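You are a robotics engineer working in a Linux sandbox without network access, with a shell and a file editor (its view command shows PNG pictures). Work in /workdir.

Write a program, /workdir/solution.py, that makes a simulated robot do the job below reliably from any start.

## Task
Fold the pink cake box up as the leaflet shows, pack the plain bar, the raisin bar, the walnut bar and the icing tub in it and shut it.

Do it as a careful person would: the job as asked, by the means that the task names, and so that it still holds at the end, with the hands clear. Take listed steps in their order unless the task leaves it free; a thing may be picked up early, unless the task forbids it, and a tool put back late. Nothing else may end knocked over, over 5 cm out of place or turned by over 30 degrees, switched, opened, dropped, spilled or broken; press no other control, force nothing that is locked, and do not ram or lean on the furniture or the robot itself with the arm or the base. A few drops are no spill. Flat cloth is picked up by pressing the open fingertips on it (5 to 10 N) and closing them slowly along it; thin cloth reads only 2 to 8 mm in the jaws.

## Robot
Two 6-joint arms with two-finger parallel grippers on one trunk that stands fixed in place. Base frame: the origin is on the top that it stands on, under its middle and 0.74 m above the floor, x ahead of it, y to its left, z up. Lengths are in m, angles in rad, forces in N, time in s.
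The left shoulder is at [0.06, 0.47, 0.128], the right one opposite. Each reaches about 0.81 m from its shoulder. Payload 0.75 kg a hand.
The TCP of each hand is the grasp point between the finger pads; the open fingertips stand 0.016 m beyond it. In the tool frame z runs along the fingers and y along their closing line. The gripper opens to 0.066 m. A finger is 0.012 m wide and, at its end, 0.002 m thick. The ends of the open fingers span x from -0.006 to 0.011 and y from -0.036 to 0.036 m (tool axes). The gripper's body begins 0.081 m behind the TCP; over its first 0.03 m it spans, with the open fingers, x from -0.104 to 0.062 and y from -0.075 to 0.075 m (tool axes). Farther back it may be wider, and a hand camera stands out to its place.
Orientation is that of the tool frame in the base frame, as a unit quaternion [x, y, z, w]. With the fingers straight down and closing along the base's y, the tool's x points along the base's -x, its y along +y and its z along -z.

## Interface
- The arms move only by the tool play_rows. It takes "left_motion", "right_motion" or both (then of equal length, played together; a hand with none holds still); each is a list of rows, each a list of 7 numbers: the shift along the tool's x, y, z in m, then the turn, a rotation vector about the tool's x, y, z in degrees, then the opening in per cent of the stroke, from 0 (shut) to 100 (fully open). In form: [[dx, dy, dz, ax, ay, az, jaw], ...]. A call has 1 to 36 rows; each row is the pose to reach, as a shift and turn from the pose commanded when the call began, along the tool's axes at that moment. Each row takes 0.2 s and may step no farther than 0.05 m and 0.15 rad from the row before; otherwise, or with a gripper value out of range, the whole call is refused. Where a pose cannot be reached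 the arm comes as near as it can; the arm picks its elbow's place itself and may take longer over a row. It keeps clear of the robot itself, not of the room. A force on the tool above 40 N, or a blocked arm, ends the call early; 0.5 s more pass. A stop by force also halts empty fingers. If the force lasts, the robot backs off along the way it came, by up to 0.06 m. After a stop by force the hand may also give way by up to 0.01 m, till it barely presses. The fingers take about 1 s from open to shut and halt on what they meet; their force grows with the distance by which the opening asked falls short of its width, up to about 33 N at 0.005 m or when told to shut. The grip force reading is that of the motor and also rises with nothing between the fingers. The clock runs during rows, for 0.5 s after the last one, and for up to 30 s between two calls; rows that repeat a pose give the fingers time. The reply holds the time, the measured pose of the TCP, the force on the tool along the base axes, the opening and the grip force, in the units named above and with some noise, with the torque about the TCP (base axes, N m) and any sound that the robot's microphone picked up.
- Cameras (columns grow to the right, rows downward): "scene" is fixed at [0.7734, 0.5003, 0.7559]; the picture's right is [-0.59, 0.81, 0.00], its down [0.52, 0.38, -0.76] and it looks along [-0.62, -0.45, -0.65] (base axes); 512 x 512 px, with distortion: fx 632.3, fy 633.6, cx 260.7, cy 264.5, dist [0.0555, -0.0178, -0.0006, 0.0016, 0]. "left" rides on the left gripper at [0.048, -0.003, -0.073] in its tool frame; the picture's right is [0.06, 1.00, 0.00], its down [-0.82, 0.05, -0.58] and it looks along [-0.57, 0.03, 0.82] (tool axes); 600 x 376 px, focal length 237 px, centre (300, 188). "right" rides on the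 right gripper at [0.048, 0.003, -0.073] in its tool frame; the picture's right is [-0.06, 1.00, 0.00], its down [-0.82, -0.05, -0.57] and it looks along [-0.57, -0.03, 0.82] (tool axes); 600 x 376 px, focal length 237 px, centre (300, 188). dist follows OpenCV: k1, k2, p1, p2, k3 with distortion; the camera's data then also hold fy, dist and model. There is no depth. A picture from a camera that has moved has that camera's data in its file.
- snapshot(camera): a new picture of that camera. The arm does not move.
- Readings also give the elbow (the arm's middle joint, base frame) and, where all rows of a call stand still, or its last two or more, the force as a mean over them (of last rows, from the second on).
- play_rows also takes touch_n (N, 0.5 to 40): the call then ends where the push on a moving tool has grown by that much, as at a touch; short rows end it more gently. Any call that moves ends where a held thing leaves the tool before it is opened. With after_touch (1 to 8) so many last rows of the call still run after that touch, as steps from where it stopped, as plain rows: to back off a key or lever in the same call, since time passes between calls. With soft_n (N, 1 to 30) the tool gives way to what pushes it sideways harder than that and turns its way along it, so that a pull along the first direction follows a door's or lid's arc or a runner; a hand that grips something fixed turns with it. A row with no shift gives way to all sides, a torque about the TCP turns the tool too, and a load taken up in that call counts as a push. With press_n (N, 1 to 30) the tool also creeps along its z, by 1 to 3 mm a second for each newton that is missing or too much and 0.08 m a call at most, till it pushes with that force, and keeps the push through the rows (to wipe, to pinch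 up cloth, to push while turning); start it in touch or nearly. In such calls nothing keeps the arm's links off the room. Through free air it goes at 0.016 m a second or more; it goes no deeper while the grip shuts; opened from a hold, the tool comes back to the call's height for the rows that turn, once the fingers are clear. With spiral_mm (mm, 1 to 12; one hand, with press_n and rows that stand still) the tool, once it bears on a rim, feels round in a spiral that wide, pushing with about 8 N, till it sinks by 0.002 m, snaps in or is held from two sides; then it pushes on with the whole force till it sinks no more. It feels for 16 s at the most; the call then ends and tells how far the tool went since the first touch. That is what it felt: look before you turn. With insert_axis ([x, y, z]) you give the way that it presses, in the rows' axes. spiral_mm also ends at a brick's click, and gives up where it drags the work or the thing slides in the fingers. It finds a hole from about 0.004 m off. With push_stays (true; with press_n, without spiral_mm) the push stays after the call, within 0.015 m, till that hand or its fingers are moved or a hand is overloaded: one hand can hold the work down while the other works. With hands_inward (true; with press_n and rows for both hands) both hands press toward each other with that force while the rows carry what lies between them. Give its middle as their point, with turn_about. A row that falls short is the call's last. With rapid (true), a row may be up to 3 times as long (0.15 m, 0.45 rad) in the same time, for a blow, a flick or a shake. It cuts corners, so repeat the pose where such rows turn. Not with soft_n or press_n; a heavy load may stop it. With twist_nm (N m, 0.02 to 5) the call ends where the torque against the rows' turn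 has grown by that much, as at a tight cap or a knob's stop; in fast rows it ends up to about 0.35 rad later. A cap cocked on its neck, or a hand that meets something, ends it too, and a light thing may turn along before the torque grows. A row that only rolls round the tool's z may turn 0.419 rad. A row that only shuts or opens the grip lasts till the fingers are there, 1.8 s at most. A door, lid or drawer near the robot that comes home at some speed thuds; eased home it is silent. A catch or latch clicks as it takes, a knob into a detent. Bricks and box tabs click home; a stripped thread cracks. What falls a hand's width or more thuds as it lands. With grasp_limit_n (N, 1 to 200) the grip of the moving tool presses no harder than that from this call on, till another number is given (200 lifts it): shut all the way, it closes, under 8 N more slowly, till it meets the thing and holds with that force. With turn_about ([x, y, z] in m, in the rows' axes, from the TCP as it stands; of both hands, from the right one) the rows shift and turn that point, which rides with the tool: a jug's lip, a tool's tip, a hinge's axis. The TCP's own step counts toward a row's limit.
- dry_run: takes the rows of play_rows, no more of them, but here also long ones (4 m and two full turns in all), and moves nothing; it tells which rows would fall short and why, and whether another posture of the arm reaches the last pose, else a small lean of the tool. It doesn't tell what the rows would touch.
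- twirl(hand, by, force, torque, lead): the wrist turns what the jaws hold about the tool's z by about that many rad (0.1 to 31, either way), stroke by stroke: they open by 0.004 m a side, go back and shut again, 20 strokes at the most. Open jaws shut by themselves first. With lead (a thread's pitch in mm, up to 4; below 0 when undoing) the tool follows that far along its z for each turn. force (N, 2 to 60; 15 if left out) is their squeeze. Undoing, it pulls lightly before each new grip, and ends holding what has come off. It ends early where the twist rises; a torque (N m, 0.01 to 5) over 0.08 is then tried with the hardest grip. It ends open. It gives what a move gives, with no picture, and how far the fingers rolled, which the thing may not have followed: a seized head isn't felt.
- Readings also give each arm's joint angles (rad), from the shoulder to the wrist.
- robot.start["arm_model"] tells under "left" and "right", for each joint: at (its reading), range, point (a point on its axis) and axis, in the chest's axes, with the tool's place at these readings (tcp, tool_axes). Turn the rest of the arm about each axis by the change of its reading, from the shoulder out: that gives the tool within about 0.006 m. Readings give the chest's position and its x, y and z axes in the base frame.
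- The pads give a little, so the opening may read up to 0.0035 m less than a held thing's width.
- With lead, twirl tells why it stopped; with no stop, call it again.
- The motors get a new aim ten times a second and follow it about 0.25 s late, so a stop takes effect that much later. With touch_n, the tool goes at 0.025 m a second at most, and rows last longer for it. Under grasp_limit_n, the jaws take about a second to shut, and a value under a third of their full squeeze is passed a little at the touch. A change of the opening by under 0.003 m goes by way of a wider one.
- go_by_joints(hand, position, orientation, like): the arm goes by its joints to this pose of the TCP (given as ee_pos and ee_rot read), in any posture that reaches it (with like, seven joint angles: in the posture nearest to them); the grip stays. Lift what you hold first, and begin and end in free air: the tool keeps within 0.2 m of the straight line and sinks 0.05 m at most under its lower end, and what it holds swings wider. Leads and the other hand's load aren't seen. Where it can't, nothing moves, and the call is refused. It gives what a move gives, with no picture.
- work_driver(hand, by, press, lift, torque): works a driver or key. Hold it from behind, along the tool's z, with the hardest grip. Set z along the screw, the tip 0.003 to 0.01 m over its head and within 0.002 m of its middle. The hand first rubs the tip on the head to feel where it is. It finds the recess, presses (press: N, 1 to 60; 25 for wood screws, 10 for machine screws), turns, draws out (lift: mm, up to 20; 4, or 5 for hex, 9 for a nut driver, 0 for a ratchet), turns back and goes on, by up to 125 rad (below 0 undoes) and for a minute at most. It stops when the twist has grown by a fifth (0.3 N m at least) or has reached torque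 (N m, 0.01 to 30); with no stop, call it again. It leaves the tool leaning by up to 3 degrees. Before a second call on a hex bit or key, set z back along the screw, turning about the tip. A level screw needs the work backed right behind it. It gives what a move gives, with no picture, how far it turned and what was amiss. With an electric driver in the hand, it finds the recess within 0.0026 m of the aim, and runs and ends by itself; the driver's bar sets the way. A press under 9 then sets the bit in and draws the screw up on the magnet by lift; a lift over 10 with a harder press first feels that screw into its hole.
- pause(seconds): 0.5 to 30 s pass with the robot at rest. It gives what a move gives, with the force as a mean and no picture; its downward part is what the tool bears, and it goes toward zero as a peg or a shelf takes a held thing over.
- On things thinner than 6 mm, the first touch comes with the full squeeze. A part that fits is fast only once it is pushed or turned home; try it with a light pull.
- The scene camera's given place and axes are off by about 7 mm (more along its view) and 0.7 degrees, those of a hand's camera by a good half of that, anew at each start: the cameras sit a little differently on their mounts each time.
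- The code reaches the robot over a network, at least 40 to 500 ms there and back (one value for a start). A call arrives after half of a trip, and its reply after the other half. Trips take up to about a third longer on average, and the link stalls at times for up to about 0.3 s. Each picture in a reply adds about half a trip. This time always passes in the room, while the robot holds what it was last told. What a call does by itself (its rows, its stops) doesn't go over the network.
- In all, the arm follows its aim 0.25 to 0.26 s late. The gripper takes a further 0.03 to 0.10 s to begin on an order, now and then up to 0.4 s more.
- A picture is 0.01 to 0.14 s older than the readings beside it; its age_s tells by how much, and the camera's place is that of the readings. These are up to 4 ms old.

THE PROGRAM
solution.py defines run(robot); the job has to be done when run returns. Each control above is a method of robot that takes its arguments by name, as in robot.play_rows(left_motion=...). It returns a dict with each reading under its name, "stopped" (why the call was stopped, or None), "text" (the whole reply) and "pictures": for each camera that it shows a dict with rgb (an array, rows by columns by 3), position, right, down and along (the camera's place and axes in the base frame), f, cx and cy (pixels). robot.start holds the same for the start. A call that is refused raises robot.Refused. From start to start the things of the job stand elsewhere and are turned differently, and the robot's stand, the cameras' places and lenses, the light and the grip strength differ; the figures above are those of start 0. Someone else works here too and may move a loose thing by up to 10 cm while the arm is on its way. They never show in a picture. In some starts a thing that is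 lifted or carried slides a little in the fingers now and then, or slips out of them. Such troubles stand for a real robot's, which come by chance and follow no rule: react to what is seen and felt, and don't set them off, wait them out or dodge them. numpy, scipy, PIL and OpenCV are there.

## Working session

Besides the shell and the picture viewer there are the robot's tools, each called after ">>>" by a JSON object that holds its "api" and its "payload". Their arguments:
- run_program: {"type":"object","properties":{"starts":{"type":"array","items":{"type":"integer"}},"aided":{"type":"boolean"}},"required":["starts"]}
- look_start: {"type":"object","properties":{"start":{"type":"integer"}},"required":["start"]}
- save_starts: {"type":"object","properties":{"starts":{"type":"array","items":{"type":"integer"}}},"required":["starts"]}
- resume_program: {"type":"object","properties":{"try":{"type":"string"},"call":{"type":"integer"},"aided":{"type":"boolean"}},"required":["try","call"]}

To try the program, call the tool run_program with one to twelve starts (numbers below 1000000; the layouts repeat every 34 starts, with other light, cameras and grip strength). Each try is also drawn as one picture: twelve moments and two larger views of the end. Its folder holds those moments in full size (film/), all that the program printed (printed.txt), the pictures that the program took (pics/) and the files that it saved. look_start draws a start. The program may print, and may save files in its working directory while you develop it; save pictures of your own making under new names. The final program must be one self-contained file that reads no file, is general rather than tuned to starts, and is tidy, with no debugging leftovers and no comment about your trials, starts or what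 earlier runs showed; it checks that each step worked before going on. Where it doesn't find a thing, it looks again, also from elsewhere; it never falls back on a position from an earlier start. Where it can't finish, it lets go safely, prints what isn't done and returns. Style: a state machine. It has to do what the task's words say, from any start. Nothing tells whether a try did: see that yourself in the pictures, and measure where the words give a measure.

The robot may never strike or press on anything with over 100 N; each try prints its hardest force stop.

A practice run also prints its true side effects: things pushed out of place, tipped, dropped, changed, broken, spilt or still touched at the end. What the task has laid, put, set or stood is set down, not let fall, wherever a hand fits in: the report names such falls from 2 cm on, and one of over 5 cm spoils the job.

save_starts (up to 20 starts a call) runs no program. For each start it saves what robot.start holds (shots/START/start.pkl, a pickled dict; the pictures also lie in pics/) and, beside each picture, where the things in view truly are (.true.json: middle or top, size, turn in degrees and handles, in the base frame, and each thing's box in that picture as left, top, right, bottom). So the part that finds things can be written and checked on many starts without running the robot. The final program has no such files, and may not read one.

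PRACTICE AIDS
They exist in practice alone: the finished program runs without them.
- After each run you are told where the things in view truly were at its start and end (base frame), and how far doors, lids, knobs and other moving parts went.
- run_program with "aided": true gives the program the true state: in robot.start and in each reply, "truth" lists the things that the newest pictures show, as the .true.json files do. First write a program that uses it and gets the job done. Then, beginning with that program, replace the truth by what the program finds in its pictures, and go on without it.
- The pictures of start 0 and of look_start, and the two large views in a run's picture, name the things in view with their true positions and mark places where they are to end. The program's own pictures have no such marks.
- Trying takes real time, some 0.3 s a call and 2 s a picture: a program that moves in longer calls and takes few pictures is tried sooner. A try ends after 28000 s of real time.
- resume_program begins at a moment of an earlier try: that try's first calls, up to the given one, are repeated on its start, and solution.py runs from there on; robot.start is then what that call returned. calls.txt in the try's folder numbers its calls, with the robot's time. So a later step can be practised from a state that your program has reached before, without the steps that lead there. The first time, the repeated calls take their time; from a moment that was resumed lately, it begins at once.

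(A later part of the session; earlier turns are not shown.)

```bash
cd /workdir; ls; wc -l src/*
```

```text
__pycache__
cal
dev
geo.py
pics
rect.py
runs
shots
solution.py
src
start0
v
  122 src/p0_math.py
   83 src/p1_blank.py
  235 src/p2_rig.py
  235 src/p3_vision.py
  119 src/p4_moves.py
   62 src/p5_sight.py
  330 src/p6_steps.py
  142 src/p7_machine.py
 1328 total
```

```bash
cd /workdir; cat src/p0_math.py src/p1_blank.py src/p2_rig.py
```

```text
"""Fold the pink cake box, pack it and shut it.

Lengths are in mm, hinge and tool angles in degrees, joint angles in rad. A side is +1 (left) or -1 (right).
The box frame lies in the middle of the box's floor, x toward the front wall, y toward the left wall.
"""
from collections import Counter

import cv2
import numpy as np
from scipy import ndimage
from scipy.optimize import least_squares
from scipy.spatial.transform import Rotation

LEFT, RIGHT = 1, -1
SIDES = (RIGHT, LEFT)
UP = np.array([0.0, 0.0, 1.0])


class Setback(Exception):
    """An attempt went wrong; it may be made again."""


class Failed(Exception):
    """A step cannot be finished."""


# ---------------------------------------------------------------- geometry

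def vec(*values):
    return np.array(values, float)


def unit(v):
    return v / (np.linalg.norm(v, axis=-1, keepdims=True) + 1e-12)


def turn(rotvec):
    return Rotation.from_rotvec(rotvec).as_matrix()


def turn_of(matrix):
    return Rotation.from_matrix(matrix).as_rotvec()


def rx(a):
    c, s = np.cos(a), np.sin(a)
    return np.array([[1, 0, 0], [0, c, -s], [0, s, c]])


def ry(a):
    c, s = np.cos(a), np.sin(a)
    return np.array([[c, 0, s], [0, 1, 0], [-s, 0, c]])


def rz(a):
    c, s = np.cos(a), np.sin(a)
    return np.array([[c, -s, 0], [s, c, 0], [0, 0, 1]])


def sin(degrees):
    return np.sin(np.radians(degrees))


def cos(degrees):
    return np.cos(np.radians(degrees))


def ramp(x, xs, ys):
    return float(np.interp(x, xs, ys))


def wrap(angle, period=360.0):
    return (angle + period / 2) % period - period / 2


# ---------------------------------------------------------------- the arms' kinematics

TOOL_AXES = np.array([[0, 0, 1.0], [0, 1, 0], [-1, 0, 0]])
UPPER_ARM, ELBOW_OFFSET, FOREARM, HAND, FINGERTIP = 300.0, 60.0, 300.0, 199.7, 16.0
JOINT_RANGE = np.array([[-3.05, 3.05], [-1.81, 1.22], [0.04, 3.1], [-3.05, 3.05], [-1.83, 2.19], [-3.05, 3.05]])
STROKE = 66.0


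def tool(heading, pitch, roll=0.0):
    """The fingers point along a heading, pitch below level; with no roll the jaws close level, camera beneath."""
    return rz(np.radians(heading)) @ ry(np.radians(pitch)) @ TOOL_AXES @ rz(np.radians(roll))


def chain(side, q):
    """Axes and places of the six joints, and the pose of the fingertips."""
    shoulder = vec(60, 470 * side, 128)
    waist = rz(-side * q[0])
    elbow = shoulder + waist @ ry(q[1]) @ vec(ELBOW_OFFSET, 0, UPPER_ARM)
    forearm = waist @ ry(q[1] + q[2] - np.pi / 2) @ rx(-side * q[3])
    wrist = elbow + forearm[:, 0] * FOREARM
    hand = forearm @ ry(q[4]) @ rx(-side * q[5]) @ TOOL_AXES
    axes = np.array([-side * UP, waist[:, 1], waist[:, 1], -side * forearm[:, 0], forearm[:, 1], -side * hand[:, 2]])
    places = np.array([shoulder, shoulder, elbow, wrist, wrist, wrist])
    return axes, places, wrist + hand[:, 2] * (HAND + FINGERTIP), hand


def forward(side, q):
    return chain(side, q)[2:]


def inverse(side, tip, hand, near):
    """The joint angles nearest to near that put the fingertips at a pose."""
    wrist = tip - hand[:, 2] * (HAND + FINGERTIP) - vec(60, 470 * side, 128)
    upper, bend = np.hypot(UPPER_ARM, ELBOW_OFFSET), np.arctan2(ELBOW_OFFSET, UPPER_ARM)
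    reach = np.linalg.norm(wrist)
    if reach > upper + FOREARM - 0.5:
        raise Setback("a pose is out of reach")
    heading = np.arctan2(wrist[1], wrist[0])
    lift = np.arccos((upper ** 2 + reach ** 2 - FOREARM ** 2) / (2 * upper * reach))
    q1 = np.arctan2(np.hypot(*wrist[:2]), wrist[2]) - lift - bend
    q2 = np.pi + bend - np.arccos((upper ** 2 + FOREARM ** 2 - reach ** 2) / (2 * upper * FOREARM))
    m = (rz(heading) @ ry(q1 + q2 - np.pi / 2)).T @ hand @ TOOL_AXES.T
    options = [vec(-side * heading, q1, q2, -side * np.arctan2(g * m[1, 0], -g * m[2, 0]),
                   g * np.arccos(np.clip(m[0, 0], -1, 1)), -side * np.arctan2(g * m[0, 1], g * m[0, 2]))
               for g in (1, -1)]
    return min(options, key=lambda q: np.abs(wrap(q - near, 2 * np.pi))[3:] @ vec(1, 1, 0.3))


# ---------------------------------------------------------------- the blank

def blank_panels():
    """Each panel's parent, a point on its crease, the crease's axis and its outline, on the flat blank."""
    def across(*half):
        return list(half) + [(x, -y) for x, y in reversed(half)]

    panels = {
        "floor": (None, None, None, across((-61, 96), (61, 96))),
        "front": ("floor", (61, 0), (0, -1), across((61, 93.5), (117, 93.5), (117, 10), (110, 7), (107, 0.1))),
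        "back": ("floor", (-61, 0), (0, 1), across((-118, 93.5), (-61, 93.5))),
        "lid": ("back", (-118, 0), (0, 1), across((-238, 88), (-118, 88))),
        "tuck": ("lid", (-238, 0), (0, 1), across((-289, 70), (-285, 79.5), (-276, 83.5), (-238, 83.5))),
    }
    ear = [(63, 93.5), (115.5, 93.5), (113.5, 125), (100.5, 150), (66, 150), (63, 147)]
    wing = [(-119.5, 88), (-124.5, 101), (-137.5, 115), (-155, 127.5), (-171, 136), (-215, 136), (-231.5, 88)]
    for s in SIDES:
        for kind, parent, crease, outline in (
                ("front ear", "front", 93.5, ear),
                ("back ear", "back", 93.5, [(-x, y) for x, y in ear]),
                ("wing", "lid", 88, wing),
                ("outer", "floor", 96, [(-61, 96), (61, 96), (61, 153), (-61, 153)]),
                ("top", ("outer", s), 153, [(-59, 153), (59, 153), (59, 157.7), (-59, 157.7)]),
                ("inner", ("top", s), 157.7, [(-57.5, 157.7), (57.5, 157.7), (55.5, 213), (-55.5, 213)])):
            panels[kind, s] = (parent, (0, s * crease), (s, 0), [(x, s * y) for x, y in outline])
    return panels


PANELS = blank_panels()
HINGES = [name for name in PANELS if name != "floor"]
HALF_CARD = 1.0


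def rim_samples(outline, spacing=4.0):
    """Points along an outline, each with the outline's direction there."""
    corners = np.array([(x, y, 0.0) for x, y in outline])
    points, ways = [], []
    for a, b in zip(corners, np.roll(corners, -1, 0)):
        count = int(np.linalg.norm(b - a) / spacing)
        points += [a + (b - a) * (k + 0.5) / count for k in range(count)]
        ways += [unit(b - a)] * count
    return np.array(points), np.array(ways)


RIMS = {name: rim_samples(panel[3]) for name, panel in PANELS.items()}


class Box:
    """Where the box lies and how far each crease is bent."""

    def __init__(self, x, y, yaw, angles=None):
        self.place = vec(x, y, yaw)
        self.angles = {name: 0.0 for name in HINGES} | (angles or {})

    def bent(self, angles):
        return Box(*self.place, self.angles | angles)

    @property
    def axes(self):
        return rz(np.radians(self.place[2]))

    def at(self, *point):
        return self.axes @ vec(*point) + vec(*self.place[:2], 0)

    def own(self, point):
        """A point of the base frame in the box frame."""
        return (point - self.at(0, 0, 0)) @ self.axes

    def frames(self):
        """For each panel, the turn and shift that take its place on the flat blank into the base frame."""
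        frames = {"floor": (self.axes, self.at(0, 0, HALF_CARD))}
        for name in HINGES:
            parent, crease, axis, _ = PANELS[name]
            axes, shift = frames[parent]
            bend, crease = turn(vec(*axis, 0) * np.radians(self.angles[name])), vec(*crease, 0)
            frames[name] = (axes @ bend, shift + axes @ (crease - bend @ crease))
        return frames

    def outlines(self):
        return {name: np.array([(x, y, 0.0) for x, y in PANELS[name][3]]) @ axes.T + shift
                for name, (axes, shift) in self.frames().items()}


# ---------------------------------------------------------------- moving the arms

JOINT_FRICTION = vec(1.7, 12, 8, 2.7, 4, 2.7) / 1000
JOINT_STIFFNESS = vec(70, 170, 185, 100, 130, 9) * 1000
ROWS_PER_CALL = 36


def camera_mount(side):
    """Place and axes of a hand's camera in the frame of the fingertips."""
    along = unit(vec(-0.574, 0.034 * side, 0.818))
    right = vec(0.06 * side, 0.998, 0)
    right = unit(right - along * (right @ along))
    return vec(47.7, -2.7 * side, -73.2 - FINGERTIP), np.column_stack([right, np.cross(along, right), along])


def sag(side, q):
    """How far each joint's command lies beyond the joint when it only bears the arm."""
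    axes, places, _, hand = chain(side, q)

    def rise(joint, arm):
        return np.cross(axes[joint], arm)[2]

    return vec(0, 44e-6 * rise(1, places[3] - places[1]), 23e-6 * rise(2, places[3] - places[2]),
               rise(3, 0.010 * hand[:, 2] - 0.0023 * hand[:, 0]), rise(4, 0.004 * hand[:, 2] - 0.001 * hand[:, 0]), 0)


def give(side, q, force):
    """How far each joint's command must lead for the fingertips to push with a force."""
    axes, places, tip, _ = chain(side, q)
    return np.cross(axes, tip - places) @ force / JOINT_STIFFNESS


def stride(side, start, end):
    """The way between two postures, in rows of the greatest length."""
    (tip, hand), (new_tip, new_hand) = forward(side, start), forward(side, end)
    return max(np.linalg.norm(new_tip - tip) / 44, np.linalg.norm(turn_of(new_hand @ hand.T)) / 0.14)


class Arm:
    """One arm: its readings, their errors, and what it is believed to have been told."""

    def __init__(self, side, reading):
        self.side, self.name = side, "left" if side == LEFT else "right"
        self.errors = np.zeros(15)  # joint offsets, shift of the base, shift and turn of the camera
        self.way = np.zeros(6)  # the way each joint last went, -1 to 1
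        self.jaw = STROKE
        self.read(reading)
        self.resync()

    def read(self, reading):
        self.q = np.delete(reading[self.name + "_joint angles"], 2)
        self.force = vec(*reading[self.name + "_force"])
        self.width = 1000 * reading[self.name + "_width"]

    def resync(self):
        """Take the arm as standing free where it is read."""
        self.aim = self.q.copy()
        self.told = self.q + sag(self.side, self.q) + JOINT_FRICTION * self.way

    def relocate(self, aim):
        """Take the command as lying elsewhere than was believed."""
        self.aim, self.told = aim, self.told + aim - self.aim

    def pose(self, q=None, errors=None):
        """True pose of the fingertips."""
        errors = self.errors if errors is None else errors
        tip, hand = forward(self.side, (self.q if q is None else q) + errors[:6])
        return tip + errors[6:9], hand

    def camera(self, q, errors=None):
        errors = self.errors if errors is None else errors
        (tip, hand), (place, axes) = self.pose(q, errors), camera_mount(self.side)
        return tip + hand @ (place + errors[9:12]), hand @ turn(errors[12:15]) @ axes

    def joints(self, tip, hand, near=None):
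        near = self.aim if near is None else near
        return inverse(self.side, tip - self.errors[6:9], hand, near) - self.errors[:6]

    def posture(self, tip, hand, wrist=1):
        """The joint angles for a pose with the wrist bent the usual way (1) or the other (-1)."""
        q = self.joints(tip, hand)
        return q if q[4] * wrist > 0 else self.joints(tip, hand, q * vec(1, 1, 1, 1, -1, 1) + vec(0, 0, 0, np.pi, 0, np.pi))

    def leaning(self, waypoint, force):
        """The waypoint to command so that the fingertips rest at this one while they push with a force."""
        tip, hand, jaw = waypoint
        q = self.joints(tip, hand)
        return (*self.pose(q + give(self.side, q, force)), jaw)

    def line(self, waypoints, step=20.0, swing=7.0, after=None):
        """Rows along straight lines through (tip, hand, jaw) waypoints; None keeps a part as it is."""
        q, jaw = after[-1] if after else (self.aim, self.jaw)
        (tip, hand), rows = self.pose(q), []
        for waypoint in waypoints:
            new_tip, new_hand, new_jaw = (*waypoint, None, None)[:3]
            shift = np.zeros(3) if new_tip is None else new_tip - tip
            twist = np.zeros(3) if new_hand is None else turn_of(new_hand @ hand.T)
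            opening = 0.0 if new_jaw is None else new_jaw - jaw
            count = int(max(np.linalg.norm(shift) / step, np.degrees(np.linalg.norm(twist)) / swing,
                            abs(opening) / 13) + 0.999) or 1
            for k in np.arange(1, count + 1) / count:
                q = self.joints(tip + shift * k, turn(twist * k) @ hand, q)
                rows.append((q, jaw + opening * k))
            tip, hand, jaw = tip + shift, turn(twist) @ hand, jaw + opening
        return rows

    def still(self, count):
        return [(self.aim, self.jaw)] * count

    def sweep(self, goal, jaw=None):
        """Rows straight through the joints to a posture."""
        postures = np.linspace(self.aim, goal, 13)
        count = int(15 * max(stride(self.side, a, b) for a, b in zip(postures, postures[1:]))) + 1
        return [(self.aim + (goal - self.aim) * (k + 1) / count, self.jaw if jaw is None else jaw)
                for k in range(count)]

    def command(self, rows):
        """The commands for rows, led by what sag and friction will take away and cut to the length of a step."""
        commands = []
        for q, jaw in rows:
            if (q < JOINT_RANGE[:, 0]).any() or (q > JOINT_RANGE[:, 1]).any():
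                raise Setback(f"a pose is beyond the joints of the {self.name} arm")
            self.way = np.clip(self.way + (q - self.aim) / (0.001 + 0.5 * JOINT_FRICTION), -1, 1)
            told = q + sag(self.side, q) + JOINT_FRICTION * self.way
            count = int(stride(self.side, self.told, told)) + 1
            commands += [(self.told + (told - self.told) * (k + 1) / count, jaw) for k in range(count)]
            self.aim, self.jaw, self.told = q, jaw, told
        return commands

    def encode(self, start, commands):
        """Commands as the robot takes them: shifts and turns from the command at the start."""
        tip, hand = forward(self.side, start)
        motion = []
        for told, jaw in commands:
            new_tip, new_hand = forward(self.side, told)
            shift = hand.T @ (new_tip - tip - (new_hand[:, 2] - hand[:, 2]) * FINGERTIP) / 1000
            motion.append([*map(float, shift), *map(float, np.degrees(turn_of(hand.T @ new_hand))),
                           float(np.clip(100 * jaw / STROKE, 0, 100))])
        return motion


class Rig:
    """Both arms and the cameras."""

    def __init__(self, robot):
        self.robot = robot
        self.arms = {side: Arm(side, robot.start) for side in SIDES}
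        self.scene_pose = None
        self.reply = robot.start

    def take(self, reply):
        self.reply = reply
        for arm in self.arms.values():
            arm.read(reply)

    def play(self, rows, free=True, **options):
        """Play rows of one arm or both; tells whether they ended at a touch that was asked for."""
        commands = {arm: [(arm.told, arm.jaw)] + arm.command(own) for arm, own in rows.items()}
        length = max(map(len, commands.values()))
        commands = {arm: own + own[-1:] * (length - len(own)) for arm, own in commands.items()}
        for last in range(0, length - 1, ROWS_PER_CALL):
            motions = {arm.name + "_motion": arm.encode(own[last][0], own[last + 1:last + 1 + ROWS_PER_CALL])
                       for arm, own in commands.items()}
            self.take(self.robot.play_rows(**motions, **options))
            if self.reply["stopped"]:
                break
        stopped = self.reply["stopped"]
        if free or stopped:
            for arm in rows:
                arm.resync()
        if stopped and "as was asked" not in stopped:
            raise Setback(stopped)
        return bool(stopped)

    def move(self, arm, *waypoints, step=20.0, swing=7.0, free=True, **options):
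        return self.play({arm: arm.line(waypoints, step, swing)}, free, **options)

    def settle(self, arm, tip, hand, tolerance=1.5):
        """Take out what a move through free air has left undone."""
        for _ in range(3):
            now_tip, now_hand = arm.pose()
            if np.linalg.norm(now_tip - tip) < tolerance and np.linalg.norm(turn_of(hand @ now_hand.T)) < 0.02:
                break
            self.move(arm, (tip, hand), (None,))
        if np.linalg.norm(arm.pose()[0] - tip) > 7:
            raise Setback(f"the {arm.name} hand does not get to its place")

    def reach(self, arm, *waypoints, **options):
        self.move(arm, *waypoints, **options)
        self.settle(arm, *waypoints[-1][:2])

    def swing(self, arm, goal, jaw=None):
        """Go to a posture straight through the joints."""
        if goal[4] * arm.q[4] < 0:
            tip, hand = forward(arm.side, goal)
            self.take(self.robot.go_by_joints(
                hand=arm.name, position=list(map(float, (tip - hand[:, 2] * FINGERTIP) / 1000)),
                orientation=list(map(float, Rotation.from_matrix(hand).as_quat())),
                like=list(map(float, np.insert(goal, 2, 0.0)))))
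            arm.resync()
        self.play({arm: arm.sweep(goal, jaw)})

    def press(self, rows, force):
        """Play rows while pressing down on what lies just below the fingertips."""
        down = unit(sum(forward(arm.side, arm.told)[1].T @ -UP for arm in rows))
        self.play(rows, False, press_n=force, insert_axis=list(map(float, down)))
        for arm in rows:
            (tip, hand), sunk = arm.pose(arm.aim), arm.pose(arm.q + give(arm.side, arm.q, -force * UP))[0]
            arm.relocate(arm.joints(vec(tip[0], tip[1], sunk[2]), hand))

    def pin(self, arm, force):
        """Press straight down on what lies just below the fingertips, and keep pressing."""
        tip, hand = forward(arm.side, arm.told)
        way = unit(forward(arm.side, arm.told + give(arm.side, arm.told, -UP))[0] - tip)
        self.play({arm: arm.still(12)}, False, press_n=float(force * -way[2]), push_stays=True,
                  insert_axis=list(map(float, hand.T @ way)))
        arm.relocate(arm.q + give(arm.side, arm.q, -force * UP))

    def pause(self, seconds):
        self.take(self.robot.pause(seconds=seconds))

    def look(self, arm=None):
        """A new picture of a hand's camera, or of the scene camera."""
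        name = arm.name if arm else "scene"
        view = View(self.robot.snapshot(camera=name)["pictures"][name])
        if arm:
            place, axes = camera_mount(arm.side)
            hand = view.axes @ axes.T
            view.arm, view.q = arm, inverse(arm.side, view.place - hand @ place, hand, arm.q)
            view.place, view.axes = arm.camera(view.q)
        elif self.scene_pose:
            view.place, view.axes = self.scene_pose
        return view
```

```bash
cd /workdir; cat src/p4_moves.py src/p5_sight.py
```

```text
# ---------------------------------------------------------------- moves in the frame of the box

PARKED = vec(0.2, -0.45, 1.75, 0, 1.7, 0)


def facing(side, heading, pitch, roll=0.0):
    """A tool that points from its arm's side toward the other; headings above 0 turn it toward the robot."""
    return tool(-side * (90 + heading), pitch, -side * roll)


class Moves:
    """Waypoints are (fingertips, hand, jaw). Points are given in the box frame with y toward the arm's side."""

    def __init__(self, robot):
        self.rig = Rig(robot)
        self.arms = self.rig.arms
        self.box = None

    def mirrored(self, side, vector):
        return self.box.axes @ (vec(*vector) * (1, side, 1))

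    def station(self, side, point, attitude, jaw=0.0, panel="floor", angles=None, finger=None):
        """A waypoint in a panel's frame; with finger, the point is the fingertip that lies that way."""
        axes, shift = self.box.bent(angles or {}).frames()[panel]
        hand, tip = facing(side, *attitude), vec(point[0], side * point[1], point[2] - HALF_CARD * (panel == "floor"))
        if finger is not None:
            tip -= hand[:, 1] * np.sign(hand[:, 1] @ (vec(*finger) * (1, side, 1))) * jaw / 2
        return axes @ tip + shift, axes @ hand, jaw

    def fork(self, side, first, second, way, panel="floor", angles=None):
        """A waypoint that has the two fingertips at two points of a panel's frame, pointing about that way."""
        axes, shift = self.box.bent(angles or {}).frames()[panel]
        first, second, way = (axes @ (vec(*v) * (1, side, 1)) for v in (first, second, way))
        across = side * unit(first - second)
        along = unit(way - across * (way @ across))
        hand = np.column_stack([np.cross(across, along), across, along])
        return shift + (first + second) / 2, hand, float(np.linalg.norm(first - second))

    def on_panel(self, side, panel, point, angles):
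        """Where a point of the flat blank comes to lie in the box frame."""
        axes, shift = Box(0, 0, 0, self.box.angles | angles).frames()[panel]
        return (axes @ (vec(*point) * (1, side, 1)) + shift) * (1, side, 1)

    def pushing(self, side, waypoint, force):
        """The waypoint to command so that the fingertips rest at this one while they push with a force."""
        return self.arms[side].leaning(waypoint, self.mirrored(side, force))

    def enter(self, side, waypoint, offset=(0, 0, 90), wrist=1):
        """Swing to a place beside a waypoint, and go straight in from there, slowly at the end."""
        arm, (tip, hand, jaw), offset = self.arms[side], waypoint, self.mirrored(side, offset)
        self.rig.swing(arm, arm.posture(tip + offset, hand, wrist), jaw)
        rows = arm.line([(tip + 14 * unit(offset), hand)])
        self.rig.play({arm: rows + arm.line([waypoint], 5, after=rows)})
        self.rig.settle(arm, tip, hand)

    def follow(self, side, waypoints, step=7.0, swing=5.0):
        """Go through waypoints in touch with the card."""
        self.rig.move(self.arms[side], *waypoints, step=step, swing=swing, free=False)

    def track(self, side, waypoints, lead=(0, 0, 0), limit=12):
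        """Go through waypoints one by one, leading by what the card's push has held the fingertips back.

        A waypoint may end with the force that is expected there.
        """
        arm, lead = self.arms[side], vec(*lead)
        for tip, hand, jaw, *force in waypoints:
            self.follow(side, [self.pushing(side, (tip + lead, hand, jaw), force or (0, 0, 0))], 9, 6)
            lead = np.clip(lead + 0.8 * (tip - arm.pose()[0]), -limit, limit)
        return lead

    def leave(self, side, *offsets):
        """Let a hand's push go, then draw it off by offsets, the first one slowly."""
        arm = self.arms[side]
        start, hand = arm.pose()
        tips = [start + self.mirrored(side, offset) for offset in offsets]
        rows = arm.line([(start, hand), (tips[0],)], 8)
        self.rig.play({arm: rows + arm.line([(tip,) for tip in tips[1:]], 25, after=rows)})

    def hold(self, side, x, y, attitude, force=16):
        """Pin the card to the table with the shut fingertips."""
        self.enter(side, self.station(side, (x, y, 8), attitude), (0, 20, 100))
        self.rig.pin(self.arms[side], force)

    def release(self, side):
        self.leave(side, (0, 0, 25), (0, 20, 110))

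    def both(self, postures):
        """Take both hands, open, to postures high over the table."""
        for arm in self.arms.values():
            if arm.q[4] < 0:
                self.rig.swing(arm, PARKED)
        self.rig.play({arm: arm.sweep(postures[side], STROKE) for side, arm in self.arms.items()})

    def park(self):
        self.both({side: PARKED for side in SIDES})

    def retreat(self):
        """Let go of whatever the fingers touch, and draw the hands back and up."""
        for arm in self.arms.values():
            arm.resync()
            tip, hand = arm.pose()
            if tip[2] < 220:
                back = tip - 45 * hand[:, 2] + 5 * UP
                self.rig.move(arm, (None, None, min(arm.width + 14, STROKE), ), (None,), (back,), step=8, grasp_limit_n=200)
                self.rig.move(arm, (back + max(160 - back[2], 40) * UP,))

    def viewpoint(self, side, target, hand, distance, slant=15):
        """The posture in which a hand's camera sees a point; at a slant of 28 it lies between the fingertips."""
        camera = target - distance * hand @ vec(-sin(slant), 0, cos(slant))
        return self.arms[side].posture(camera - hand @ camera_mount(side)[0], hand)

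    def look_from(self, side, *viewpoint):
        self.rig.swing(self.arms[side], self.viewpoint(side, *viewpoint), STROKE)
        return self.rig.look(self.arms[side])

    def note(self, *words):
        pass


# ---------------------------------------------------------------- looking

SURVEY = ((0, 88, 0, 330), (0, 70, 0, 210), (20, 75, 70, 260), (10, 55, 90, 220), (35, 55, 0, 260), (-15, 50, 0, 280),
          (-10, 60, -80, 230), (0, 80, -90, 200))


class Looks(Moves):
    """What is known of the box, the table's edge and the things to pack, and the looks that tell it."""

    def __init__(self, robot):
        super().__init__(robot)
        self.edge = None
        self.things = {}

    def find(self):
        self.park()
        self.box, share = find_blank([self.rig.look()])

    def survey(self):
        """Learn each arm's errors from pictures of the flat blank."""
        sightings, fingertips, seen_from = [], {}, []
        for side in SIDES:
            arm, views = self.arms[side], []
            for heading, pitch, roll, distance in SURVEY:
                target = vec(max(self.box.place[0] - 10, 200), max(self.box.place[1], -60), 0)
                views.append(self.look_from(side, target, facing(side, heading, pitch, roll), distance, 28))
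                seen = sight(views[-1], self.box, 1.0 if sum(s[0] is arm for s in sightings) < 3 else 0.5)
                if seen:
                    sightings.append(seen)
                    self.box, _ = calibrate(self.rig, self.box, sightings, fingertips)
            rays = find_fingertips(arm, views)
            if rays is not None:
                fingertips[arm] = rays
            seen_from += views
            self.park()
        self.box, misses = calibrate(self.rig, self.box, sightings, fingertips)
        for view in seen_from:
            view.place, view.axes = view.arm.camera(view.q)
        self.edge = find_table_edge(seen_from)
        self.note("survey", np.linalg.norm(misses[:6 * len(sightings)].reshape(-1, 6), axis=1), misses[6 * len(sightings):], self.edge)

    def watch(self):
        """Pictures of the box from the scene camera and from both sides."""
        target = self.box.at(-20, 0, 30)
        self.both({side: self.viewpoint(side, target, facing(side, 15, 57), 340, 20) for side in SIDES})
        views = [self.rig.look(arm) for arm in self.arms.values()]
        self.park()
        return views + [self.rig.look()]

    def observe(self):
        self.watch()

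    def glance(self):
        self.rig.look()

    def seek(self, name):
        self.look_from(LEFT, vec(140, 265, 20), tool(-90, 90), 300)

    def spot(self, name):
        self.rig.look(self.arms[LEFT])
```

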